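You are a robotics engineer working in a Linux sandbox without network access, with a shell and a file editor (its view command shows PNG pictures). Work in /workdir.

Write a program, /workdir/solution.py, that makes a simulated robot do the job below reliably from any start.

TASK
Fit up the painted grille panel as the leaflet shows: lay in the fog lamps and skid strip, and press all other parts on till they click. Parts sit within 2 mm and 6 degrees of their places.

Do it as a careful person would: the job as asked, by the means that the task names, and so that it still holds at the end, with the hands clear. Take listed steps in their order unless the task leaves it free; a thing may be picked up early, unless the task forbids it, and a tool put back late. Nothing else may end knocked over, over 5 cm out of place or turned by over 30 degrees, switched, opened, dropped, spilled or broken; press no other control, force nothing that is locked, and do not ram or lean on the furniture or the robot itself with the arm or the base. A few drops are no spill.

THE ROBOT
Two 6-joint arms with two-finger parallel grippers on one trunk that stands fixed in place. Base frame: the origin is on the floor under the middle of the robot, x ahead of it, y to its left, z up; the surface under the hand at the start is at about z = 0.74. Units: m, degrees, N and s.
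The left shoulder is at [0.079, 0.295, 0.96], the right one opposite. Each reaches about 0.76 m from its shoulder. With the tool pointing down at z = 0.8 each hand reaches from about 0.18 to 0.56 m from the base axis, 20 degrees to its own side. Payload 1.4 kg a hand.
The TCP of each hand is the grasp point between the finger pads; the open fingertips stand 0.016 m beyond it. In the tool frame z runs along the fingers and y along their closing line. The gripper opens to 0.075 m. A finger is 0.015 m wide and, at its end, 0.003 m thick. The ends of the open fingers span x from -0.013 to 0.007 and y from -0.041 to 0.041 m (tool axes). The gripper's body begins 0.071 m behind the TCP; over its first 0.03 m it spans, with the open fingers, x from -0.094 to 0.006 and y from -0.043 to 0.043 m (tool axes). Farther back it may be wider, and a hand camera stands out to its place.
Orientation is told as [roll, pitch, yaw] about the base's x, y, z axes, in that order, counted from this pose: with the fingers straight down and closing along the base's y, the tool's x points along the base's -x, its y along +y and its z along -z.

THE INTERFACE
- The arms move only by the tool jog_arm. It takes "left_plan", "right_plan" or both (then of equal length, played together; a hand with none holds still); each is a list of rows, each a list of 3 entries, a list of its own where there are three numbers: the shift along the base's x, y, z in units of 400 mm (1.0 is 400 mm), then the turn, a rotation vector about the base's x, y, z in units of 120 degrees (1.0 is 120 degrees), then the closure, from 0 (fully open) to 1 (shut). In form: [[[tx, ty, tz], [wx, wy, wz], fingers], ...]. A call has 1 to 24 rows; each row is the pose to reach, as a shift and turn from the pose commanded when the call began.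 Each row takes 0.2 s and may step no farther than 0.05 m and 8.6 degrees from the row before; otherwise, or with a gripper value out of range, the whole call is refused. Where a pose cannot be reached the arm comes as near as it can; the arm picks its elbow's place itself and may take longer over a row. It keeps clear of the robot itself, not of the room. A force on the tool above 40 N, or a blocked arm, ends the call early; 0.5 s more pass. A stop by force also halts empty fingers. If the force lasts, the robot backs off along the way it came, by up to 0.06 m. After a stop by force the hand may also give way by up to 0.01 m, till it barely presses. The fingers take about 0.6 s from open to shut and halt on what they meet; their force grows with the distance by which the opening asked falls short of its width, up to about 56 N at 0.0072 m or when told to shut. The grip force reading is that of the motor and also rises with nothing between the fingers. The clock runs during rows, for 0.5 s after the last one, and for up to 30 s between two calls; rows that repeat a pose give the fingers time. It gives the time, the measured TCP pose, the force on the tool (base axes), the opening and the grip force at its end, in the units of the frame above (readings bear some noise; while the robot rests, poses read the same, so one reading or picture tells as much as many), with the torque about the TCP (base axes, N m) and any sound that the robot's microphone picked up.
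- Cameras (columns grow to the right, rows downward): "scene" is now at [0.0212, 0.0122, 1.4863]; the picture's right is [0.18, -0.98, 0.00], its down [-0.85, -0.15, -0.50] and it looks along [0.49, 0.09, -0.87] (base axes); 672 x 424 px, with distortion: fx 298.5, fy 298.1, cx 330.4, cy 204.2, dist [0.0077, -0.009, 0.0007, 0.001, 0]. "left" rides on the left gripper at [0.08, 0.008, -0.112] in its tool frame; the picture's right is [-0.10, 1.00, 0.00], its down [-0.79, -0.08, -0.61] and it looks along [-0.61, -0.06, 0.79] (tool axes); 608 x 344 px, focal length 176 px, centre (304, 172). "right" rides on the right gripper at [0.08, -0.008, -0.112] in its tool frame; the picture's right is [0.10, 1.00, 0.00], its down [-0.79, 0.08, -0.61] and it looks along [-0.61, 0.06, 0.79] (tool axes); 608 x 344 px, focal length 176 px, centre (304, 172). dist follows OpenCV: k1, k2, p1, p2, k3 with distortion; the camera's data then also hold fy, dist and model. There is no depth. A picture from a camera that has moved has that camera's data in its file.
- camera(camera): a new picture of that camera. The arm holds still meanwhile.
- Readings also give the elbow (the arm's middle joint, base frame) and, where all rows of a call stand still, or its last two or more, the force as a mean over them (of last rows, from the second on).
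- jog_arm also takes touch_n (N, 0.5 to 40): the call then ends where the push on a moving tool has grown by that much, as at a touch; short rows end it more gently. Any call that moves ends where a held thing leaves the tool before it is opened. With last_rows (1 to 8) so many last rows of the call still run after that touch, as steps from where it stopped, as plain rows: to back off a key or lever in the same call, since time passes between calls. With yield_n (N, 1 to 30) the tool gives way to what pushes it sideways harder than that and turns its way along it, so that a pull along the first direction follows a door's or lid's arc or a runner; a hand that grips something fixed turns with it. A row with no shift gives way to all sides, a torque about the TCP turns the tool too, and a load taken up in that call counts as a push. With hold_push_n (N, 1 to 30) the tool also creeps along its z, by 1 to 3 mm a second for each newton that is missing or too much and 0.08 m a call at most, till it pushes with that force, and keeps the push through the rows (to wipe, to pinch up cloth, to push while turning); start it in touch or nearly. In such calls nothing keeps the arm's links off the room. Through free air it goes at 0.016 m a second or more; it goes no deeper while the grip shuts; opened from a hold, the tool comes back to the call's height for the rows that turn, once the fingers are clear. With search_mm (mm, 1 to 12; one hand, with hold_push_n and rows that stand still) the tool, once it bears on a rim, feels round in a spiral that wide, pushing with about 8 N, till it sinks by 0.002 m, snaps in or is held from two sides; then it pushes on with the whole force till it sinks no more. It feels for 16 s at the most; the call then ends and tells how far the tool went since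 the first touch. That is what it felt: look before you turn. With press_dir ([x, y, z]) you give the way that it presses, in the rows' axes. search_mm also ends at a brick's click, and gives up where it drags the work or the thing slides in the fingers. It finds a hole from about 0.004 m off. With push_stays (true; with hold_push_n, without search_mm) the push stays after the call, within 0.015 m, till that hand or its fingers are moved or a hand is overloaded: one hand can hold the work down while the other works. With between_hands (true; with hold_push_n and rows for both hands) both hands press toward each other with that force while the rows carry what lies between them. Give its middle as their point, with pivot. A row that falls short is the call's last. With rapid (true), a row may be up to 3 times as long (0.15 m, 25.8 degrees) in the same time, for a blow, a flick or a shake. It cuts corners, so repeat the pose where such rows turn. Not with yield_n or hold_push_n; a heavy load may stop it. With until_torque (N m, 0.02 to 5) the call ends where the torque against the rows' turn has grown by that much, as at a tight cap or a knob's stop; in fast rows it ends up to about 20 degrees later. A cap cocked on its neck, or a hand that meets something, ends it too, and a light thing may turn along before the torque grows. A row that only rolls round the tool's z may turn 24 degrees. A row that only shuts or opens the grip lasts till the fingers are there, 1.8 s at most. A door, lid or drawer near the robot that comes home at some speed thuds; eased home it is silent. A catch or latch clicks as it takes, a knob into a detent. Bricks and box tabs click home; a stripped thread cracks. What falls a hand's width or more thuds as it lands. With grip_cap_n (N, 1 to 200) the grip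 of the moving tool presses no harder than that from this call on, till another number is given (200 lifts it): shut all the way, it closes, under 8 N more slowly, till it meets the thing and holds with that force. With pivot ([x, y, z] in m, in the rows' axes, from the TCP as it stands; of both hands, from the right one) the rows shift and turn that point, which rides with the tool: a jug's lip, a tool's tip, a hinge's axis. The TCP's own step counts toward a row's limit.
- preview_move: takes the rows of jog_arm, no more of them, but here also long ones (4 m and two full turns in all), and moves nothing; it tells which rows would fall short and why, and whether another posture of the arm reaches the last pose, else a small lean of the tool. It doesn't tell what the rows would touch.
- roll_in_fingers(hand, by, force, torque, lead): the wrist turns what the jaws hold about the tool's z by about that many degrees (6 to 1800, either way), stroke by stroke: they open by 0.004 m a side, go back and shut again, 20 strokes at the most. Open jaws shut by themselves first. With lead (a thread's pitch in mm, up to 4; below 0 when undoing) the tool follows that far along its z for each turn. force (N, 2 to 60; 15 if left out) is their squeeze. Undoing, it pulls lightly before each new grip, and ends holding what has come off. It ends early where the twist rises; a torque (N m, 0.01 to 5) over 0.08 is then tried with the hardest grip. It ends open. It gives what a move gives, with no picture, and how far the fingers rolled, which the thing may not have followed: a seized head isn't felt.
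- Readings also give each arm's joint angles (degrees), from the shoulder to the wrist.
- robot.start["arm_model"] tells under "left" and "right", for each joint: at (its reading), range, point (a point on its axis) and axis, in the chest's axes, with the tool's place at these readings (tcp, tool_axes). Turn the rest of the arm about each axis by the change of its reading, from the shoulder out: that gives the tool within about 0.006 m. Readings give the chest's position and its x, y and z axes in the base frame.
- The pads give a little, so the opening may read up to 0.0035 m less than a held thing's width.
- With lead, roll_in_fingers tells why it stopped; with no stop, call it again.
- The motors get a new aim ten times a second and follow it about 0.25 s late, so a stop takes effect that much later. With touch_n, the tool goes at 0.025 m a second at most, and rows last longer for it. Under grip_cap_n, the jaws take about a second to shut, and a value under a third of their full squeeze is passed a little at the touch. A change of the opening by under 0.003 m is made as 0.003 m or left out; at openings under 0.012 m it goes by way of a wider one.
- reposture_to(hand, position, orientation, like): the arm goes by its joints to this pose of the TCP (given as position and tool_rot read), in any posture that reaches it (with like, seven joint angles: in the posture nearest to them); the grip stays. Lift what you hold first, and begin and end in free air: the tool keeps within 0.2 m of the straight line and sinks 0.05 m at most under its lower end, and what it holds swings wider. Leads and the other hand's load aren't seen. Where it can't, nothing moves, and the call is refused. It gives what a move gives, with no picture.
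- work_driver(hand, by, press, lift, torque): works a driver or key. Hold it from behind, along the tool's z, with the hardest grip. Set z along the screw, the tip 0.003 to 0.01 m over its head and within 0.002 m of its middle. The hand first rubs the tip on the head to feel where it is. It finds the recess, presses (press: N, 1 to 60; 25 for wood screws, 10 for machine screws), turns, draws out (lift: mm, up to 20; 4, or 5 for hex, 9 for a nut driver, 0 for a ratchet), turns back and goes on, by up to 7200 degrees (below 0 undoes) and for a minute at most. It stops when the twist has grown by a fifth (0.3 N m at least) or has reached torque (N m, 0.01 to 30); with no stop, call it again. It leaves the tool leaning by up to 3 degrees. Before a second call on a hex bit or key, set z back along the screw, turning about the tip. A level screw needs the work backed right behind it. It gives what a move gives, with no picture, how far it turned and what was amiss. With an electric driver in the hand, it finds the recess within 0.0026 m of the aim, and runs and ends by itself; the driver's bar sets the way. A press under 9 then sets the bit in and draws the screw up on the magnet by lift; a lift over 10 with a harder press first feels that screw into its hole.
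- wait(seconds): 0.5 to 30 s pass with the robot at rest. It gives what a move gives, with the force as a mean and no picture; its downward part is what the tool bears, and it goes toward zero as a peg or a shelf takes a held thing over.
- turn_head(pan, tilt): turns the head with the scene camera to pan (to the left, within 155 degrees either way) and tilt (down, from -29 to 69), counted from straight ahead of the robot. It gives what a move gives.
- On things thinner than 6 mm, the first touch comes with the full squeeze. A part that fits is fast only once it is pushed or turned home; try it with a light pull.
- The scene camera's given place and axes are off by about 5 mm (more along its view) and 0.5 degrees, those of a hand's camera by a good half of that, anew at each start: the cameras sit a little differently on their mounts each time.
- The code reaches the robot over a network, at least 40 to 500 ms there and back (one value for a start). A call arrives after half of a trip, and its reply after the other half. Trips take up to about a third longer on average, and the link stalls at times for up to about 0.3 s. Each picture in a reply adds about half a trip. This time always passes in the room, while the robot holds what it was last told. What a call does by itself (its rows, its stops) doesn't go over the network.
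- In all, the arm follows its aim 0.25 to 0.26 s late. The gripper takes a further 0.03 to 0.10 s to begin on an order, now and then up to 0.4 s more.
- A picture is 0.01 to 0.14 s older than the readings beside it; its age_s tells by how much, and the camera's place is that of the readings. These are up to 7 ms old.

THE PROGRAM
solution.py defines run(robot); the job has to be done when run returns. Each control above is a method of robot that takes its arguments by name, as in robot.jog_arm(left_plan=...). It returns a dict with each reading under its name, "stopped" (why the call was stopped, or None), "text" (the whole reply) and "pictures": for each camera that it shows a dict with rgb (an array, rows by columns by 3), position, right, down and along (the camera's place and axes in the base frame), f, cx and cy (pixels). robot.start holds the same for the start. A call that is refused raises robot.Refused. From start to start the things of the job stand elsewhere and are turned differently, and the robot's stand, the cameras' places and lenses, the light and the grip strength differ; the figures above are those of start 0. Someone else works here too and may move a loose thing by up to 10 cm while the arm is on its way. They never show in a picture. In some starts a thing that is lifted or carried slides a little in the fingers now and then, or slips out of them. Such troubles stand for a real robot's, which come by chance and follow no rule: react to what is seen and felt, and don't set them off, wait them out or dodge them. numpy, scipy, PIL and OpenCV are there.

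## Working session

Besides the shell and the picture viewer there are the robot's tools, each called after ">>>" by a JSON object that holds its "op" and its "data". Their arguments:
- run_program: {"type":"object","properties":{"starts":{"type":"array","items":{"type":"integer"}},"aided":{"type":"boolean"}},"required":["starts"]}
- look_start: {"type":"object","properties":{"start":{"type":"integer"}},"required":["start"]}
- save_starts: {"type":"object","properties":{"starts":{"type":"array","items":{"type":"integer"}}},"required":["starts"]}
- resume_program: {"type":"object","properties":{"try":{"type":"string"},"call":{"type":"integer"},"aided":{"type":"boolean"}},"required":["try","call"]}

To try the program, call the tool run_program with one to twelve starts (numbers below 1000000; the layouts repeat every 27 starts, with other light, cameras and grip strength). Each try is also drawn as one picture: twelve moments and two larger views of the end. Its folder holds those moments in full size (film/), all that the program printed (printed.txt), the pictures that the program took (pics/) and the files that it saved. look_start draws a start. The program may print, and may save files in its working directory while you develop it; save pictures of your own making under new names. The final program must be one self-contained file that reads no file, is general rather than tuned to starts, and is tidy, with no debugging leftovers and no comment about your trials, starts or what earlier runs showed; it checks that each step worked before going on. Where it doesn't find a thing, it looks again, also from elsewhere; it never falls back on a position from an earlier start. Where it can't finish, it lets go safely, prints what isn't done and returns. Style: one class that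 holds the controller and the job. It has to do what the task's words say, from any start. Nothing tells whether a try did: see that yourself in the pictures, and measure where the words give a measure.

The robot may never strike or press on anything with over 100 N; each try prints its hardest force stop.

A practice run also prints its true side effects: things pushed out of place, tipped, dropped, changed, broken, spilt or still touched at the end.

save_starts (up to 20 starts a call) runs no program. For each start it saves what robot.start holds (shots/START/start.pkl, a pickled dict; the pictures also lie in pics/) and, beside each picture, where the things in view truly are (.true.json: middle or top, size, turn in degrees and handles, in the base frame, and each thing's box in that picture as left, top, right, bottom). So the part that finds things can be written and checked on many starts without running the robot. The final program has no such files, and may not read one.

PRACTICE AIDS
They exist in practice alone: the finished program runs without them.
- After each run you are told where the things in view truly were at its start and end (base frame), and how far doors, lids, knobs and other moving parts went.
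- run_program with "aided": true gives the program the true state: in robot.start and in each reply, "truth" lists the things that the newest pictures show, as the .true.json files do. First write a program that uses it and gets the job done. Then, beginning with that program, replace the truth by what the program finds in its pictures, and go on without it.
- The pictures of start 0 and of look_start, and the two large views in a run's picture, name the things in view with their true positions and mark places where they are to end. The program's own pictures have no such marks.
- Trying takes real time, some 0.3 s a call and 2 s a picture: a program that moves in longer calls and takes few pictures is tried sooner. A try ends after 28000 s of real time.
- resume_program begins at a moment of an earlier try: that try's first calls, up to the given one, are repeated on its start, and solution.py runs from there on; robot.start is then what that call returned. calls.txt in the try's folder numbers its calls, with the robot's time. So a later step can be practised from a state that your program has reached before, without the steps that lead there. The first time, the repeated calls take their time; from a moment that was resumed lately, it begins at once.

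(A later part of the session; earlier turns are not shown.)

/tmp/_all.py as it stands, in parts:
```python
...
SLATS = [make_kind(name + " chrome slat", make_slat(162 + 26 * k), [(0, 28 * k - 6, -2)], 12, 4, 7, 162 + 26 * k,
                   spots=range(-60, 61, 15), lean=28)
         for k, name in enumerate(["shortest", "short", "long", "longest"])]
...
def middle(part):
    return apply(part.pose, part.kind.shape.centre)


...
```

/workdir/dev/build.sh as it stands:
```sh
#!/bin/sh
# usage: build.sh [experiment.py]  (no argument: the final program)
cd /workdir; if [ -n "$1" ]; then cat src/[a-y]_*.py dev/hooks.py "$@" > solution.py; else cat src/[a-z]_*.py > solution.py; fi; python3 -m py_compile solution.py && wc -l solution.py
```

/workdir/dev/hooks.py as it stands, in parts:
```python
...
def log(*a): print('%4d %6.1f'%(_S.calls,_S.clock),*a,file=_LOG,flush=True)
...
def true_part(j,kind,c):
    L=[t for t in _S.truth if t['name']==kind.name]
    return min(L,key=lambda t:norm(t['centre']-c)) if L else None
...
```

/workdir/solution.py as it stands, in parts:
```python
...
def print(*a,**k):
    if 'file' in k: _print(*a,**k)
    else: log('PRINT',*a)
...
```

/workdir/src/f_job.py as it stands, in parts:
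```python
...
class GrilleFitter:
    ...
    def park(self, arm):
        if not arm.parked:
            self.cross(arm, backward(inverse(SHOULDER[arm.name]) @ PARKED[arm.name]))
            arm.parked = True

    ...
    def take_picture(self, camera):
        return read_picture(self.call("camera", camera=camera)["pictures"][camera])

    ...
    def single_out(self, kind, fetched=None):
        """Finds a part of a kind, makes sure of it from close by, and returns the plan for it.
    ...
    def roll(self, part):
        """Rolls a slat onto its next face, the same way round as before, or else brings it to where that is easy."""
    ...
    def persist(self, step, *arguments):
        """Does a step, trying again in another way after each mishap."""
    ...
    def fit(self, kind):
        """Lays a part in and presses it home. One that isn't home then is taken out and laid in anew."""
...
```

```bash
cd /workdir && cat > dev/t_upside.py <<'E'
CAP=2500
def body(j):
    j.persist(j.survey)
    for arm in j.arms: j.persist(j.calibrate,arm)
    kind=SLATS[3]
    for _ in range(6):
        p=j.persist(j.single_out,kind)
        t=true_part(j,kind,middle(p.part)); log('TILT',t and t['tilt'])
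        if t and t['tilt']>170: break
        j.persist(lambda:j.roll(j.single_out(kind).part))
    j.rolls_due=0; j.roll_axis=np.ones(3)
    log('BEGIN FIT')
    j.fit(kind)
    for arm in j.arms: j.park(arm)
    j.take_picture('scene'); t=true_part(j,kind,np.zeros(3)); log('FINAL TILT',t and t['tilt'])
E
dev/build.sh dev/t_upside.py
```

```text
1992 solution.py
```

>>> {"op": "run_program", "data": {"starts": [4024,4027,4028,4030], "aided": true}}

```text
start 4024: the program ran to its end; ended at 950 s after 412 calls; force stops 0; side effects: none; picture: runs/059_start4024/film.png
truly, at the start (base frame, m): fog lamp middle [0.603, -0.047, 0.758], turned -17.0 degrees; fog lamp middle [0.43, 0.236, 0.758], turned -159.0 degrees; skid strip middle [0.385, -0.563, 0.746], turned -16.0 degrees; longest chrome slat middle [0.27, 0.026, 0.747], turned -101.0 degrees; long chrome slat middle [0.212, -0.122, 0.747], turned -94.0 degrees; short chrome slat middle [0.232, -0.239, 0.747], turned -95.0 degrees; shortest chrome slat middle [0.328, -0.047, 0.747], turned -103.0 degrees; lamp ring middle [0.375, 0.147, 0.749], turned -97.0 degrees; lamp ring middle [0.289, 0.302, 0.749], turned -13.0 degrees; running lamp middle [0.512, 0.328, 0.749], turned -168.0 degrees; running lamp middle [0.271, 0.228, 0.749], turned -35.0 degrees; parking sensor middle [0.368, -0.372, 0.75], turned 28.0 degrees; parking sensor middle [0.281, -0.292, 0.75], turned 147.0 degrees; radar cover middle [0.281, -0.359, 0.748], turned 117.0 degrees; front camera middle [0.52, -0.425, 0.751], turned -29.0 degrees; towing eye cover middle [0.428, -0.422, 0.748], turned -61.0 degrees
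truly, at the end (base frame, m): fog lamp middle [0.603, -0.047, 0.758], turned -17.0 degrees; fog lamp middle [0.43, 0.236, 0.758], turned -159.0 degrees; skid strip middle [0.385, -0.563, 0.746], turned -16.0 degrees; longest chrome slat middle [0.528, -0.136, 0.779], turned 84.0 degrees; long chrome slat middle [0.212, -0.122, 0.747], turned -94.0 degrees; short chrome slat middle [0.232, -0.239, 0.747], turned -95.0 degrees; shortest chrome slat middle [0.328, -0.047, 0.747], turned -103.0 degrees; lamp ring middle [0.375, 0.147, 0.749], turned -97.0 degrees; lamp ring middle [0.289, 0.302, 0.749], turned -13.0 degrees; running lamp middle [0.504, 0.257, 0.748], turned -168.0 degrees; running lamp middle [0.271, 0.228, 0.749], turned -35.0 degrees; parking sensor middle [0.368, -0.372, 0.75], turned 28.0 degrees; parking sensor middle [0.281, -0.292, 0.75], turned 147.0 degrees; radar cover middle [0.281, -0.359, 0.748], turned 117.0 degrees; front camera middle [0.52, -0.425, 0.751], turned -29.0 degrees; towing eye cover middle [0.428, -0.422, 0.748], turned -61.0 degrees

start 4027: the program ran to its end; ended at 748 s after 341 calls; force stops 0; side effects: none; picture: runs/059_start4027/film.png
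truly, at the start (base frame, m): fog lamp middle [0.375, 0.346, 0.758], turned 104.0 degrees; fog lamp middle [0.435, 0.473, 0.758], turned 109.0 degrees; skid strip middle [0.429, -0.492, 0.746], turned -102.0 degrees; longest chrome slat middle [0.282, 0.115, 0.747], turned 85.0 degrees; long chrome slat middle [0.292, -0.155, 0.747], turned -97.0 degrees; short chrome slat middle [0.34, -0.094, 0.747], turned 90.0 degrees; shortest chrome slat middle [0.361, 0.267, 0.747], turned -4.0 degrees; lamp ring middle [0.511, 0.296, 0.749], turned -24.0 degrees; lamp ring middle [0.693, 0.375, 0.749], turned -39.0 degrees; running lamp middle [0.659, 0.238, 0.749], turned -63.0 degrees; running lamp middle [0.337, 0.458, 0.749], turned -136.0 degrees; parking sensor middle [0.611, -0.261, 0.75], turned 107.0 degrees; parking sensor middle [0.555, -0.467, 0.75], turned 83.0 degrees; radar cover middle [0.459, -0.295, 0.748], turned 48.0 degrees; front camera middle [0.596, -0.146, 0.751], turned -178.0 degrees; towing eye cover middle [0.575, -0.31, 0.748], turned -157.0 degrees
truly, at the end (base frame, m): fog lamp middle [0.375, 0.346, 0.758], turned 104.0 degrees; fog lamp middle [0.435, 0.473, 0.758], turned 109.0 degrees; skid strip middle [0.429, -0.492, 0.746], turned -102.0 degrees; longest chrome slat middle [0.562, -0.016, 0.779], turned -95.0 degrees; long chrome slat middle [0.292, -0.155, 0.747], turned -97.0 degrees; short chrome slat middle [0.34, -0.094, 0.747], turned 90.0 degrees; shortest chrome slat middle [0.361, 0.267, 0.747], turned -4.0 degrees; lamp ring middle [0.511, 0.296, 0.749], turned -24.0 degrees; lamp ring middle [0.693, 0.375, 0.749], turned -39.0 degrees; running lamp middle [0.659, 0.238, 0.749], turned -63.0 degrees; running lamp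 middle [0.337, 0.458, 0.749], turned -136.0 degrees; parking sensor middle [0.611, -0.261, 0.75], turned 107.0 degrees; parking sensor middle [0.555, -0.467, 0.75], turned 83.0 degrees; radar cover middle [0.459, -0.295, 0.748], turned 48.0 degrees; front camera middle [0.596, -0.146, 0.751], turned -178.0 degrees; towing eye cover middle [0.575, -0.31, 0.748], turned -157.0 degrees

start 4028: the program ran to its end; ended at 714 s after 312 calls; force stops 0; side effects: none; picture: runs/059_start4028/film.png
truly, at the start (base frame, m): fog lamp middle [0.457, 0.374, 0.758], turned -24.0 degrees; fog lamp middle [0.695, 0.438, 0.758], turned -128.0 degrees; skid strip middle [0.492, -0.457, 0.746], turned 1.0 degrees; longest chrome slat middle [0.344, 0.116, 0.747], turned -84.0 degrees; long chrome slat middle [0.301, -0.002, 0.747], turned -88.0 degrees; short chrome slat middle [0.414, -0.089, 0.747], turned 79.0 degrees; shortest chrome slat middle [0.411, 0.121, 0.747], turned -79.0 degrees; lamp ring middle [0.443, 0.259, 0.749], turned 27.0 degrees; lamp ring middle [0.631, 0.249, 0.749], turned -113.0 degrees; running lamp middle [0.382, 0.435, 0.749], turned 115.0 degrees; running lamp middle [0.364, 0.322, 0.749], turned -80.0 degrees; parking sensor middle [0.334, -0.22, 0.75], turned 55.0 degrees; parking sensor middle [0.605, -0.407, 0.75], turned 126.0 degrees; radar cover middle [0.398, -0.255, 0.748], turned 125.0 degrees; front camera middle [0.531, -0.276, 0.751], turned -59.0 degrees; towing eye cover middle [0.737, -0.281, 0.748], turned 17.0 degrees
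truly, at the end (base frame, m): fog lamp middle [0.457, 0.374, 0.758], turned -24.0 degrees; fog lamp middle [0.695, 0.438, 0.758], turned -128.0 degrees; skid strip middle [0.492, -0.457, 0.746], turned 1.0 degrees; longest chrome slat middle [0.617, -0.02, 0.779], turned -89.0 degrees; long chrome slat middle [0.301, -0.002, 0.747], turned -88.0 degrees; short chrome slat middle [0.414, -0.089, 0.747], turned 79.0 degrees; shortest chrome slat middle [0.411, 0.121, 0.747], turned -79.0 degrees; lamp ring middle [0.443, 0.259, 0.749], turned 27.0 degrees; lamp ring middle [0.631, 0.249, 0.749], turned -113.0 degrees; running lamp middle [0.382, 0.435, 0.749], turned 115.0 degrees; running lamp middle [0.364, 0.322, 0.749], turned -80.0 degrees; parking sensor middle [0.334, -0.22, 0.75], turned 55.0 degrees; parking sensor middle [0.605, -0.407, 0.75], turned 126.0 degrees; radar cover middle [0.398, -0.255, 0.748], turned 125.0 degrees; front camera middle [0.531, -0.276, 0.751], turned -59.0 degrees; towing eye cover middle [0.737, -0.281, 0.748], turned 17.0 degrees

start 4030: the program ran to its end; ended at 846 s after 383 calls; force stops 0; side effects: none; picture: runs/059_start4030/film.png
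truly, at the start (base frame, m): fog lamp middle [0.342, 0.456, 0.758], turned 154.0 degrees; fog lamp middle [0.443, 0.267, 0.758], turned 149.0 degrees; skid strip middle [0.462, -0.454, 0.746], turned 2.0 degrees; longest chrome slat middle [0.248, 0.104, 0.747], turned -78.0 degrees; long chrome slat middle [0.47, -0.252, 0.747], turned 179.0 degrees; short chrome slat middle [0.33, -0.093, 0.747], turned -94.0 degrees; shortest chrome slat middle [0.332, 0.103, 0.747], turned -88.0 degrees; lamp ring middle [0.643, 0.251, 0.749], turned 165.0 degrees; lamp ring middle [0.504, 0.454, 0.749], turned -157.0 degrees; running lamp middle [0.336, 0.236, 0.749], turned -9.0 degrees; running lamp middle [0.359, 0.367, 0.749], turned -58.0 degrees; parking sensor middle [0.242, -0.101, 0.75], turned -69.0 degrees; radar cover middle [0.264, -0.243, 0.748], turned 6.0 degrees; front camera middle [0.625, -0.076, 0.751], turned 13.0 degrees; towing eye cover middle [0.257, -0.176, 0.748], turned -154.0 degrees; push rivet middle [0.406, -0.359, 0.746], turned 103.0 degrees
truly, at the end (base frame, m): fog lamp middle [0.342, 0.456, 0.758], turned 154.0 degrees; fog lamp middle [0.443, 0.267, 0.758], turned 149.0 degrees; skid strip middle [0.462, -0.454, 0.746], turned 2.0 degrees; longest chrome slat middle [0.533, 0.0, 0.779], turned -90.0 degrees; long chrome slat middle [0.47, -0.252, 0.747], turned 179.0 degrees; short chrome slat middle [0.33, -0.093, 0.747], turned -94.0 degrees; shortest chrome slat middle [0.332, 0.103, 0.747], turned -88.0 degrees; lamp ring middle [0.643, 0.251, 0.749], turned 165.0 degrees; lamp ring middle [0.504, 0.454, 0.749], turned -157.0 degrees; running lamp middle [0.336, 0.236, 0.749], turned -9.0 degrees; running lamp middle [0.359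, 0.367, 0.749], turned -58.0 degrees; parking sensor middle [0.242, -0.101, 0.75], turned -69.0 degrees; parking sensor middle [0.679, -0.275, 0.75], turned -143.0 degrees; radar cover middle [0.264, -0.243, 0.748], turned 6.0 degrees; front camera middle [0.625, -0.076, 0.751], turned 13.0 degrees; towing eye cover middle [0.257, -0.176, 0.748], turned -154.0 degrees
```

```bash
cd /workdir && for d in runs/059_*; do echo == $d; grep -E "TILT|BEGIN|PRINT|ROLL|picked|inserted| press |TAKEBACK|END" $d/log.txt | sed -E 's/  +/ /g; s/grip .*yaw/yaw/' | cut -c1-110; done
```

```text
== runs/059_start4024
 36 107.5 TILT 0
 38 116.2 ROLL left [ 0 -12 -101] -> [-61 -6 20] [526.5 368.5] [ 31.2 65.3 74.8 48.5 -60.2 -18.6]
 51 153.8 picked #17 gap 10.9 yaw -101 tilt 0
 63 183.3 TILT 90
 65 191.0 ROLL left [ 0 -12 9] -> [-61 -6 47] [599.1 353.6] [ 24.2 53.6 105.7 -22.8 -51.4 41.4]
 78 215.8 picked #22 gap 13.0 yaw 9 tilt 90
 88 239.5 TILT None
 90 246.8 ROLL left [ 0 -12 37] -> [-61 -6 25] [482.7 315.6] [ 27.9 50.1 109.1 15.3 -61.1 -2.5]
 101 270.0 picked #27 gap 10.9 grip [-0.4 -0. -2.7 -0.1 -0. 0. ] 
 111 294.3 TILT 90
 113 301.5 ROLL left [ 0 -12 15] -> [-61 -6 25] [482.7 315.6] [ 27.8 50.1 109.3 15. -61.4 -2.4]
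 125 326.7 picked #32 gap 13.0 yaw 15 tilt 90
 135 350.7 TILT 0
 137 357.8 ROLL left [ 0 -12 15] -> [-61 -6 25] [482.7 315.6] [ 27.9 50.7 107.7 16.8 -60.3 -3.1]
 148 381.6 picked #37 gap 11.1 yaw 14 tilt 0
 158 405.6 TILT 90
 160 412.7 ROLL left [ 0 -12 13] -> [-61 -6 25] [482.7 315.6] [ 27.9 50.8 107.4 17. -60.3 -3.1]
 173 439.3 picked #42 gap 13.0 yaw 13 tilt 90
 180 454.6 BEGIN FIT
 195 487.7 picked #47 gap 10.9 yaw 15 tilt 180
 284 662.0 PRINT Trouble: the longest chrome slat doesn't go in.
 294 686.6 ROLL left [ 0 -12 15] -> [ 61 -6 -101] [578.6 415.2] [ 23. 48.8 128.1 -56.1 -31.3 -100.5]
 304 709.8 picked #81 gap 11.1 yaw 15 tilt 180
 315 736.0 ROLL left [ 0 -12 92] -> [-61 -6 49] [488.8 401.3] [ 37.3 45.7 122.1 -16.3 -56.6 24.4]
 329 762.4 picked #85 gap 13.0 yaw -88 tilt 90
 347 805.3 PRINT Trouble: the longest chrome slat lies on its side.
 352 817.3 ROLL left [ 0 -12 38] -> [-61 -6 28] [472.9 365.3] [ 34.7 52.6 102.6 26.1 -59.5 -9.7]
 362 838.8 picked #92 gap 13.0 yaw -141 tilt 90
 383 883.8 picked #97 gap 11.1 yaw -162 tilt 0
 394 904.8 inserted s4
 408 939.4 press s4 right L0/-0 [11, 21, 4] ok
 412 949.7 FINAL TILT 0
 412 949.7 END fitted 1 clicks 1 fails 2 real 797 cpu 102
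== runs/059_start4027
 35 95.2 TILT 0
 37 100.8 ROLL right [ 0 -12 85] -> [ 61 -6 -70] [ 570. -575.2] [-45.1 64.6 82.2 -6. 51.3 -45.2]
 48 121.8 picked #17 gap 10.9 yaw 85 tilt 0
 60 151.1 TILT 90
 62 158.4 ROLL right [ 0 -16 -60] -> [ 61 -8 -122] [ 601.2 -496. ] [-11.8 55.5 112.4 -45.8 -20.2 -97.4]
 72 177.3 picked #22 gap 12.8 yaw -60 tilt 90
 83 201.1 TILT 180
 83 201.1 BEGIN FIT
 99 241.9 picked #27 gap 11.3 yaw -109 tilt 180
 119 280.2 picked #32 gap 10.7 yaw -81 tilt 180
 195 430.3 PRINT Trouble: the longest chrome slat doesn't go in.
 206 457.6 ROLL right [ 0 -12 -81] -> [-61 -6 104] [ 625.5 -552.5] [-37.4 65.7 80.8 -11.5 46.7 113.8]
 216 476.6 picked #59 gap 10.7 grip [ 0.7 0. -4.3 -0. -0.1 0. ] 
 240 536.5 picked #64 gap 13.2 yaw 93 tilt 90
 255 574.6 PRINT Trouble: the longest chrome slat isn't where it was seen.
 259 583.7 ROLL right [ 0 -16 -44] -> [ 61 -8 -104] [ 623.8 -454.7] [-13. 55.4 114.1 -49.6 -3.8 -88.1]
 272 609.1 picked #71 gap 12.8 yaw 136 tilt 90
 293 651.9 picked #75 gap 11.1 yaw 90 tilt 0
 314 691.7 picked #80 gap 10.9 yaw 116 tilt 0
 326 716.2 inserted s4
 337 737.2 press s4 right L27/-0 [10, 19, 5] ok
 341 747.5 FINAL TILT 0
 341 747.5 END fitted 1 clicks 1 fails 2 real 618 cpu 80
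== runs/059_start4028
 36 96.8 TILT 0
 38 103.6 ROLL left [ 0 -12 -84] -> [-61 -6 102] [599.7 509.5] [ 25. 57.2 109.8 -44.5 -8.6 78.3]
 51 138.0 picked #17 gap 10.8 yaw -84 tilt 0
 72 208.7 TILT 90
 91 250.1 picked #25 gap 13.2 yaw 91 tilt 90
 100 273.3 TILT 90
 105 295.2 ROLL left [ 0 -12 -87] -> [ 61 -6 -20] [434.9 638.6] [ 27.6 51.8 121.8 -45.6 34.2 -62.3]
 119 330.4 picked #30 gap 12.9 yaw -87 tilt 90
 130 355.4 TILT 0
 132 359.4 ROLL left [ 0 -12 -10] -> [ 61 -6 -20] [434.9 638.6] [ 27.5 51.8 121.8 -45.5 34.2 -62.2]
 143 378.6 picked #35 gap 10.8 yaw -9 tilt 0
 154 401.6 TILT 90
 156 405.6 ROLL left [ 0 -12 -10] -> [ 61 -6 -20] [434.9 638.6] [ 27.2 52. 121.7 -45.1 34.1 -61.6]
 167 424.2 picked #40 gap 12.9 yaw -9 tilt 90
 178 447.0 TILT None
 180 451.0 ROLL left [ 0 -12 -10] -> [ 61 -6 -20] [434.9 638.6] [ 27.2 52. 121.7 -45.1 34.1 -61.6]
 190 468.5 picked #45 gap 10.8 grip [-0.7 0. -3.1 0. -0.1 -0. ] 
 198 484.2 BEGIN FIT
 211 509.5 PRINT Trouble: the longest chrome slat lies on its side.
 216 519.6 ROLL left [ 0 -12 -11] -> [ 61 -6 -32] [535.5 513.2] [ 8.6 54.2 113. -35.6 38.9 -56.5]
 225 535.6 picked #52 gap 12.9 yaw -10 tilt 90
 244 577.1 PRINT Trouble: the longest chrome slat lies on its side.
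 249 587.5 ROLL left [ 0 -16 -23] -> [61 -8 0] [555.9 557.4] [ 8.4 72.8 61.2 26.4 58.9 -16.9]
 262 609.5 picked #59 gap 12.6 yaw -22 tilt 90
 283 650.4 picked #64 gap 10.8 yaw 13 tilt 0
 294 670.8 inserted s4
 308 703.5 press s4 right L36/0 [11, 19, 4] ok
 312 713.5 FINAL TILT 0
 312 713.5 END fitted 1 clicks 1 fails 4 real 527 cpu 87
== runs/059_start4030
 44 131.8 TILT 0
 46 139.8 ROLL right [ 0 -20 102] -> [ 62 -10 -11] [ 506.6 -291.5] [-21.9 70.1 66.6 58.8 60.9 17.7]
 56 161.1 picked #18 gap 11.0 yaw -78 tilt 0
 67 187.1 TILT 90
 69 194.3 ROLL right [ 0 -12 8] -> [ 61 -6 -68] [ 332.4 -557. ] [-68.6 48.4 114.4 15.8 59.2 -5.3]
 81 216.9 picked #23 gap 12.8 yaw -172 tilt 90
 91 239.5 TILT 180
 91 239.5 BEGIN FIT
 105 264.8 picked #29 gap 10.7 yaw 122 tilt 180
 174 405.1 PRINT Trouble: the longest chrome slat doesn't go in.
 184 428.5 ROLL right [ 0 -20 -58] -> [-62 -10 -25] [ 303.9 -549.8] [-12.2 48.7 116.1 33. -62. -31.3]
 194 447.6 picked #53 gap 10.7 yaw 122 tilt 180
 204 469.1 ROLL right [ 0 -8 -41] -> [-60 -4 40] [ 517.7 -583.4] [-22.3 54.9 115. -43.5 -23. 66.3]
 213 487.6 picked #57 gap 12.8 yaw 139 tilt 90
 240 537.6 picked #61 gap 13.0 yaw -147 tilt 90
 261 594.1 PRINT Trouble: the longest chrome slat lies on its side.
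 268 616.3 ROLL right [ 0 -12 105] -> [-61 -6 29] [ 457.2 -618.5] [-26.7 52.4 122.2 -47.7 -27.4 61.4]
 278 636.2 picked #68 gap 12.8 yaw -76 tilt 90
 300 684.3 picked #72 gap 13.0 yaw -161 tilt 90
 319 721.8 PRINT Trouble: the longest chrome slat lies on its side.
 323 731.0 ROLL right [ 0 -16 -8] -> [-61 -8 6] [ 576.1 -620.7] [-15.8 75.3 58.7 11.3 -52.7 30.9]
 335 752.8 picked #79 gap 12.8 yaw 172 tilt 90
 358 796.4 picked #84 gap 11.0 yaw 172 tilt 0
 369 817.5 inserted s4
 379 836.3 press s4 right L27/-0 [11, 19, 4] ok
 383 846.1 FINAL TILT 0
 383 846.1 END fitted 1 clicks 1 fails 4 real 678 cpu 85
```

```bash
cd /workdir; dev/build.sh && awk 'length>120{print FILENAME": "FNR}' solution.py; python3 - <<'E'
import ast,re,collections
s=open('/workdir/solution.py').read()
t=ast.parse(s)
names=collections.Counter(re.findall(r'[A-Za-z_][A-Za-z_0-9]*',s))
defs=set()
for n in ast.walk(t):
    if isinstance(n,(ast.FunctionDef,ast.ClassDef)): defs.add(n.name)
    if isinstance(n,ast.Name) and isinstance(n.ctx,ast.Store): defs.add(n.id)
    if isinstance(n,ast.Attribute) and isinstance(n.ctx,ast.Store): defs.add(n.attr)
    if isinstance(n,ast.arg): defs.add(n.arg)
print('once:',[d for d in defs if names[d]<2])
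for f in ast.walk(t):
    if isinstance(f,ast.FunctionDef):
        st={n.id for n in ast.walk(f) if isinstance(n,ast.Name) and isinstance(n.ctx,ast.Store)}|{a.arg for a in f.args.args}
        ld={n.id for n in ast.walk(f) if isinstance(n,ast.Name) and isinstance(n.ctx,ast.Load)}
        u=st-ld-{'_','self'}
        if u: print(f.name,u)
print([n.name for n in t.body if isinstance(n,ast.ClassDef)])
E
grep -n "#" solution.py | cut -c1-170; grep -nE "open\(|pickle|truth|imwrite|print" solution.py
```

```text
1878 solution.py
once: ['__init__']
['GrilleFitter']
18:# Poses are 4 x 4 matrices; most helpers also take stacks of them.
68:# The arm. Joints: azimuth, shoulder, elbow, wrist pitch, wrist swing, roll.
116:# What is estimated for each arm: how it differs from its readings, and the pose of the part it deals with.
189:# Shapes are unions of convex solids of one colour each, given in millimetres.
257:RIM_LEVEL = -0.7  # the rounded rims show a little below the panel's top
334:BLOCK = make_kind("block", make_shape([(prism(oblong(94, 94), 0, 23), WOOD)]), [], 94, 0, 0, 94)  # with a margin
337:# Pictures. A body is a shape with its pose.
520:# Planning. The room is a map of heights; a plan is one carry, with one hand and one grip.
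530:HEADROOM = 4 * MM  # that the gripper's body keeps over everything but the bare table
736:    # The upper fingertip has to get below the top edge while the lower one stays above the table.
804:    # The fingers push best with their flat front, and low down.
836:    # The hand's camera should not see the panel edge-on.
851:        # What it costs to end a carry at the seat (row 0) or at a place, with all that is still to do from there.
868:    grips = shift(z=4.5 * MM) @ np.vstack(kind.turns[:, None] @ grips)  # its edge has to reach the table first
877:# Finding things. A picture is laid out on the map, and shapes are matched against what differs from the table.
1007:            # A smaller patch may be just the label of a carton that has the colour of the table.
1140:DIP_SPREAD = np.array([0.5, 1.6, 0]) * MM  # the jaws centre a part, so it is mostly off across their closing line
1162:    # Moving
1304:        # The robot doesn't tell which pose it was last commanded; moves through free air show it.
1308:    # Seeing
1453:    # Handling
1464:        # Half-hidden slats may be mistaken for one another, so one of them is first laid out in the open.
1583:                self.doubted = len(self.fitted)  # once is enough: chrome may show no outline from here
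1613:        if plan.seat is None:  # a grip that falls short may flick the part out of reach
1616:        lift = max(TABLE_Z + MM - lowest(aim, fingertips(arm.gap)), 0)  # fingers that drag on the table don't line up
1627:        if plan.seat is None:  # slanting jaws tip what they grip
1650:        if abs(self.tool(arm)[2, 1]) > 0.8:  # the lower finger lies under the part
1721:        self.rolls_due = 2 * (kind in SLATS)  # a slat looks the same upside down
1767:    # The job
1826:        print(f"Trouble: {trouble}.")
1869:            print("Not done:", ", ".join(names[len(self.fitted) - self.click_due():]))
1878:        print("Not done: the hands couldn't be taken clear.")
```

```bash
cd /workdir && cat src/e_finding.py
```

```text
# Finding things. A picture is laid out on the map, and shapes are matched against what differs from the table.

SMALLEST_PATCH = 80 * MM**2 / MAP_CELL**2
UNSEEN_EVIDENCE = np.float32(-0.05)


def patches_of(mask):
    """The cells of each connected patch that is large enough to matter."""
    _, labels, sizes, _ = cv2.connectedComponentsWithStats(np.uint8(mask))
    return [np.argwhere(labels == label) for label in range(1, len(sizes)) if sizes[label, 4] > SMALLEST_PATCH]


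def mask_of(cells):
    mask = np.zeros(MAP_SIZE, bool)
    mask[tuple(cells.T)] = True
    return mask


def hull_of(patches):
    hull = np.zeros(MAP_SIZE, np.uint8)
    cv2.fillConvexPoly(hull, cv2.convexHull(np.int32(np.vstack(patches)[:, ::-1])), 1)
    return hull > 0


def warmth_of(colours):
    """How much redder than blue colours are. The table's wood is, and no part is."""
    return (colours[..., 0] - colours[..., 2]) / (colours[..., 0] + colours[..., 2] + 20)


def lay_out(picture, bodies):
    """How much each cell of the map speaks for each colour (1) or for bare table (-1), where the table is in sight.

    bodies: what is known to hide the table, the panel first.
    """
    points = apply(inverse(picture.pose), MAP_POINTS)
    pixels = project(picture, points)
    flat = (np.indices(picture.rgb.shape[1::-1]).T[::2, ::2] - picture.middle) / picture.focal
    rays = unit(np.dstack([flat, np.ones(flat.shape[:2])]))
    hidden = np.isfinite(cast(moved(inverse(picture.pose), bodies), rays.reshape(-1, 3))[0]).reshape(rays.shape[:2])
    steep = norm(points) < 1.8 * (picture.pose[2, 3] - TABLE_Z)
    seen = steep & in_frame(picture, pixels) & ~grown(sample(np.float32(hidden), pixels / 2) > 0.3, 3 * MM)
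    view = sample(picture.rgb, pixels)
    light, warmth = view.mean(-1), warmth_of(view)
    wood = ~grown(~seen | (warmth < 0.2) | (light < 60), 7 * MM)
    stretches, panel = patches_of(wood), np.column_stack(map_cells(apply(bodies[0][1], PANEL.corners)))
    table = hull_of([panel] + [cells for cells in stretches if len(cells) > 0.06 * max(map(len, stretches))])
    scanned, seen = seen, seen & table
    if wood.any():
        light, warmth = light / np.median(light[wood]), warmth / np.median(warmth[wood])
    present = np.clip(np.maximum((0.55 - warmth) / 0.2, (0.62 - 0.25 * warmth - light) / 0.12), -1, 1)
    blue, dark, pale = np.clip([-4 * warmth - 0.4, (0.7 - light) / 0.3, (light - 0.7) / 0.3], 0, 1)
    fits = [np.full(MAP_SIZE, 0.3), 1.5 * dark - 0.5 - 0.5 * blue, 1.3 * np.maximum(blue, 0.7 * pale) - 0.3,
            1 - 0.8 * dark - blue, 2 * pale - 1 - blue, 0.9 - blue]
    evidence = np.float32([np.where(present > 0, present * fit, present) for fit in fits])
    evidence[BLACK] = np.maximum(evidence[BLACK], np.clip((0.56 - light) / 0.2, -1, 0.4) - blue)
    evidence[CHROME] = np.maximum(evidence[CHROME], cv2.dilate(evidence[CHROME], np.ones((3, 3))) - 0.6)
    return SimpleNamespace(evidence=np.where(seen, evidence, UNSEEN_EVIDENCE), seen=seen, scanned=scanned, table=table,
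                           present=~grown(~grown(seen & (present > 0), 2 * MM), 2 * MM), light=light,
                           picture=picture, eye=picture.pose[:3, 3])


def score_of(match):
    return match.score


def match_shape(view, evidence, cells, kind, tilt, yaw):
    """The best place among some cells for a part that lies in this way, with how well it explains them."""
    pose = lying(kind, *MAP_POINTS[tuple((cells.min(0) + cells.max(0)) // 2)][:2], yaw, tilt)
    solids, fallen = [apply(pose, solid) - view.eye for solid in kind.shape.solids], tilt in kind.falls
    colours = np.where(fallen & (kind.shape.colours == WOOD), BLUE, kind.shape.colours)
    shadows = [(view.eye[:2] + s[:, :2] * (TABLE_Z - view.eye[2]) / s[:, 2:] - MAP_CORNER) / MAP_CELL for s in solids]
    corner = np.floor(np.vstack(shadows).min(0)).astype(int)
    template = np.full(np.int32(np.vstack(shadows).max(0) - corner + 2), 255, np.uint8)
    for index in np.argsort([-norm(solid.mean(0)) for solid in solids]):
        corners = shadows[index] - corner - 0.5 * unit(shadows[index] - shadows[index].mean(0))
        cv2.fillConvexPoly(template, cv2.convexHull(np.int32(16 * corners[:, ::-1])), int(colours[index]), shift=4)
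    extent = np.ptp(cells, axis=0)
    play = np.minimum(np.maximum(extent, template.shape - extent) // 2, 80) + 8
    window = np.ix_(*(np.arange(corner[k] - play[k], corner[k] + play[k] + template.shape[k]) % MAP_SIZE[k]
                      for k in (0, 1)))
    scores = sum(cv2.matchTemplate(evidence[colour][window], np.float32(template == colour), cv2.TM_CCORR)
                 for colour in set(colours))
    offset = np.unravel_index(scores.argmax(), scores.shape) - play
    covered = (np.argwhere(template < 255) + corner + offset) % MAP_SIZE
    seen = view.seen[tuple(covered.T)]
    return SimpleNamespace(kind=kind, tilt=tilt, yaw=yaw, fallen=fallen, pose=shift(*offset * MAP_CELL) @ pose,
                           covered=covered, score=scores.max() * (0.9 * seen.mean() if fallen else 1),
                           quality=scores.max() / ((seen & (template[template < 255] != WOOD)).sum() + 10))


def outline_shown(picture, match):
    """How well a picture bears out the outline of a match."""
    fit = trace(picture, new_belief([2 * MM, 2 * MM, MM, 0, 0, 6 * DEG]),
                lambda states: inverse(picture.pose) @ nudged(match.pose, middle(match), states),
                [(match.kind.shape, shift())], [])
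    return fit.share * fit.length


def match_patch(view, cells, kinds):
    """For each kind of part, its best match with a patch of cells or some of it; the best of these comes first."""
    evidence = np.where(view.seen & ~grown(mask_of(cells), 4 * MM), np.float32(-1), view.evidence)
    evidence[WOOD] = np.maximum(evidence[WOOD], 0)
    angles = np.arange(0, 180, 0.5) * DEG
    across = np.column_stack([-np.sin(angles), np.cos(angles)]) @ cells.T
    profiles = [np.convolve(np.bincount(np.int32(4 * (row - row.min()))), np.ones(12)) for row in across]
    direction = angles[np.argmax([np.square(profile).sum() for profile in profiles])]
    matches = []
    for kind in [kind for kind in kinds if kind.width * max(kind.width, kind.length) < 6 * len(cells) * MAP_CELL**2]:
        ways = []
        upright_yaws = range(-15, 16, 3) if kind.length > 0.1 else range(0, 180, 15) if kind.length else [0]
        for tilt in [*kind.tilts, *kind.falls]:
            yaws = range(0, 360, 20) if tilt else upright_yaws
            rough = max((match_shape(view, evidence, cells, kind, tilt, direction + yaw * DEG) for yaw in yaws),
                        key=score_of)
            yaws = rough.yaw + np.arange(-4, 5) * 0.8 * MM / kind.shape.radius
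            ways.append(max((match_shape(view, evidence, cells, kind, tilt, yaw) for yaw in yaws), key=score_of))
        usual = [way for way in ways if way.quality > 0.5 and not way.fallen] or ways[:1]
        usual = max(usual, key=lambda way: len(usual) > 1 and outline_shown(view.picture, way))
        matches.append(max([usual, *ways[len(kind.tilts):]], key=score_of))
    return sorted(matches, key=score_of, reverse=True)


def set_aside_bulky(view):
    """The cells that bulky things take up. They count as unseen from here on; what only borders on them doesn't."""
    bulky = np.zeros(MAP_SIZE, bool)
    for cells in patches_of(view.present):
        area, sides = len(cells) * MAP_CELL**2, np.multiply(cv2.minAreaRect(np.int32(cells))[1], MAP_CELL)
        if area > min(max(0.006, 0.6 * sides.prod(), 0.045 * sides.max()), 0.03):
            core = ~grown(~mask_of(cells), 0.03)
            body = mask_of(cells) & grown(core, 0.043 if core.any() else np.inf)
            # A smaller patch may be just the label of a carton that has the colour of the table.
            bulky |= cv2.dilate(np.uint8(body), np.ones((15, 75) if area < 0.02 else (1, 1))) > 0
            view.seen &= ~body
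    view.present &= ~bulky
    view.evidence[:, ~view.seen] = UNSEEN_EVIDENCE
    return bulky


def find_things(view, kinds):
    """The sightings on the table, each a list of what it may be."""
    sightings, solid = [], ~grown(view.evidence[WOOD] <= 0, 2.5 * MM)
    bridged = view.present | grown(view.present, 0.025) & ~view.seen
    patches = [cells[view.present[tuple(cells.T)]] for cells in patches_of(bridged)]
    while patches:
        cells = patches.pop()
        likely = (len(cells) > SMALLEST_PATCH and solid[tuple(cells.T)].any()
                  and reach_to(MAP_POINTS[tuple(cells.T)]).min() < LONGEST_REACH)
        matches = match_patch(view, cells, kinds) if likely else []
        if matches and matches[0].quality > 0.3:
            best = matches[0]
            taken = grown(hull_of([best.covered]), 4 * MM)
            rest = mask_of(cells) & ~taken
            if len(cells) - rest.sum() > 0.8 * SMALLEST_PATCH:
                round_it = grown(taken, 3 * MM) & ~taken
                whole = view.seen[taken | grown(mask_of(cells), 4 * MM) & grown(taken, 0.025)].mean() > 0.985
                merit = best.quality - view.evidence[:, round_it][1:].max(0).mean()
                for match in matches:
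                    match.whole, match.eye = whole, view.eye
                    match.worth = merit - 0.35 + 3 * (match.score / best.score - 1)
                sightings.append(matches)
                patches += patches_of(rest)
    return sightings


def identify(sightings, kinds):
    """The parts that the sightings most likely are, given that each entry of kinds is there once."""
    worths = [[max([0] + [match.worth for match in matches if match.kind is kind]) for kind in kinds]
              for matches in sightings]
    pairs = zip(*linear_sum_assignment(np.reshape(worths, (len(sightings), len(kinds))), maximize=True))
    return [match for row, column in pairs for match in sightings[row]
            if match.kind is kinds[column] and match.worth == worths[row][column]]


def without(things, unwanted):
    return [thing for thing in things if not any(thing is other for other in unwanted)]


def others_than(sightings, parts):
    return [matches for matches in sightings if len(without(matches, parts)) == len(matches)]


def of_kind(parts, kind):
    return [part for part in parts if part.kind is kind]


def bodies_of(parts):
    return [(part.kind.shape, part.pose) for part in parts]


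def middle(part):
    return apply(part.pose, part.kind.shape.centre)


def nearest(parts, other):
    return min(parts, key=lambda part: norm(middle(part) - middle(other)))


def beside(block, parts):
    return [part for part in parts if norm(middle(part) - middle(block)) < 0.1]


def out_of_line(kind, pose, seat):
    """How far the worse end of a long part lies beside its seat."""
    error = to_vector(inverse(seat) @ pose)
    return abs(error[1]) + abs(error[5]) * kind.length / 2


def lengthwise_error(picture, part, others):
    """How far, at least, a slat lies along itself from where it is thought to be. Its sides don't show that."""
    half = round(part.kind.length / 2 / MM)
    line = np.outer(np.arange(-half - 40, half + 40), [MM, 0, 0]) + [0, 0, part.kind.height]
    points = apply(inverse(picture.pose) @ part.pose, line)
    pixels = project(picture, points)
    seen = in_frame(picture, pixels) & np.isinf(cast(others, unit(points))[0])
    seen &= norm(points) < 2 * (picture.pose[2, 3] - TABLE_Z)
    covered = np.clip((0.18 - warmth_of(sample(picture.rgb, pixels[None])[0])) / 0.05, -1, 1) * seen
    scores = np.convolve(covered, np.ones(2 * half), "valid")
    return (scores.max() - scores[40]) * MM


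def overlap(part, other):
    """Whether two sightings are of the same thing."""
    first, second = (apply(p.pose, p.kind.shape.centre + np.outer(np.linspace(-0.3, 0.3, 15), [p.kind.length, 0, 0]))
                     for p in (part, other))
    return norm(first[:, None, :2] - second[:, :2]).min() < 0.008 + 0.3 * (part.kind.width + other.kind.width)


def merge_sightings(known, found, view):
    """What is known after a new view. Of two sightings of a thing, the fuller or else the closer one counts."""
    def rank(match):
        return match.whole, match.eye[2] < 1.3 if match.whole else match.score

    def gone(match):
        on_it, round_it = (map_cells(apply(match.pose, scale * match.kind.shape.points)) for scale in (1, 1.3))
        bare = view.seen[round_it].all() and view.present[on_it].mean() < 0.4
        return bare and not any(overlap(new[0], match) for new in found)

    better = [new for new in found if not any(overlap(new[0], old[0]) and rank(old[0]) > rank(new[0]) for old in known)]
    return better + [old for old in known if not gone(old[0]) and not any(overlap(new[0], old[0]) for new in better)]


def find_block(view):
    """The wooden block, which shows only by its four holes, in a list that is empty if it isn't in sight."""
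    grain = cv2.blur(np.abs(view.light - cv2.blur(view.light, (21, 21))), (21, 21))
    spots = cv2.morphologyEx(view.light, cv2.MORPH_BLACKHAT, np.ones((9, 9))) - 4 * grain
    spots = cv2.dilate(spots * view.seen, np.ones((3, 3)))
    matches = []
    for yaw in np.arange(0, 90, 3) * DEG:
        holes, diagonals = np.zeros((49, 49), np.uint8), turn("z", yaw + np.arange(45, 360, 90) * DEG)[:, :2, 0]
        holes[tuple(np.int32(24.5 + 32 * MM / MAP_CELL * diagonals.T))] = 1
        _, score, _, (column, row) = cv2.minMaxLoc(cv2.erode(spots, holes))
        matches.append((score, yaw, row, column))
    score, yaw, row, column = max(matches)
    top = MAP_POINTS[row, column] + (view.eye - MAP_POINTS[row, column]) * BLOCK.height / (view.eye[2] - TABLE_Z)
    return [SimpleNamespace(kind=BLOCK, pose=lying(BLOCK, *top[:2], yaw, 0.0))] if score > 0.02 else []
```

```bash
cd /workdir && cp solution.py old/solution_060.py && cp -r src src_060
```

```text
(no output)
```

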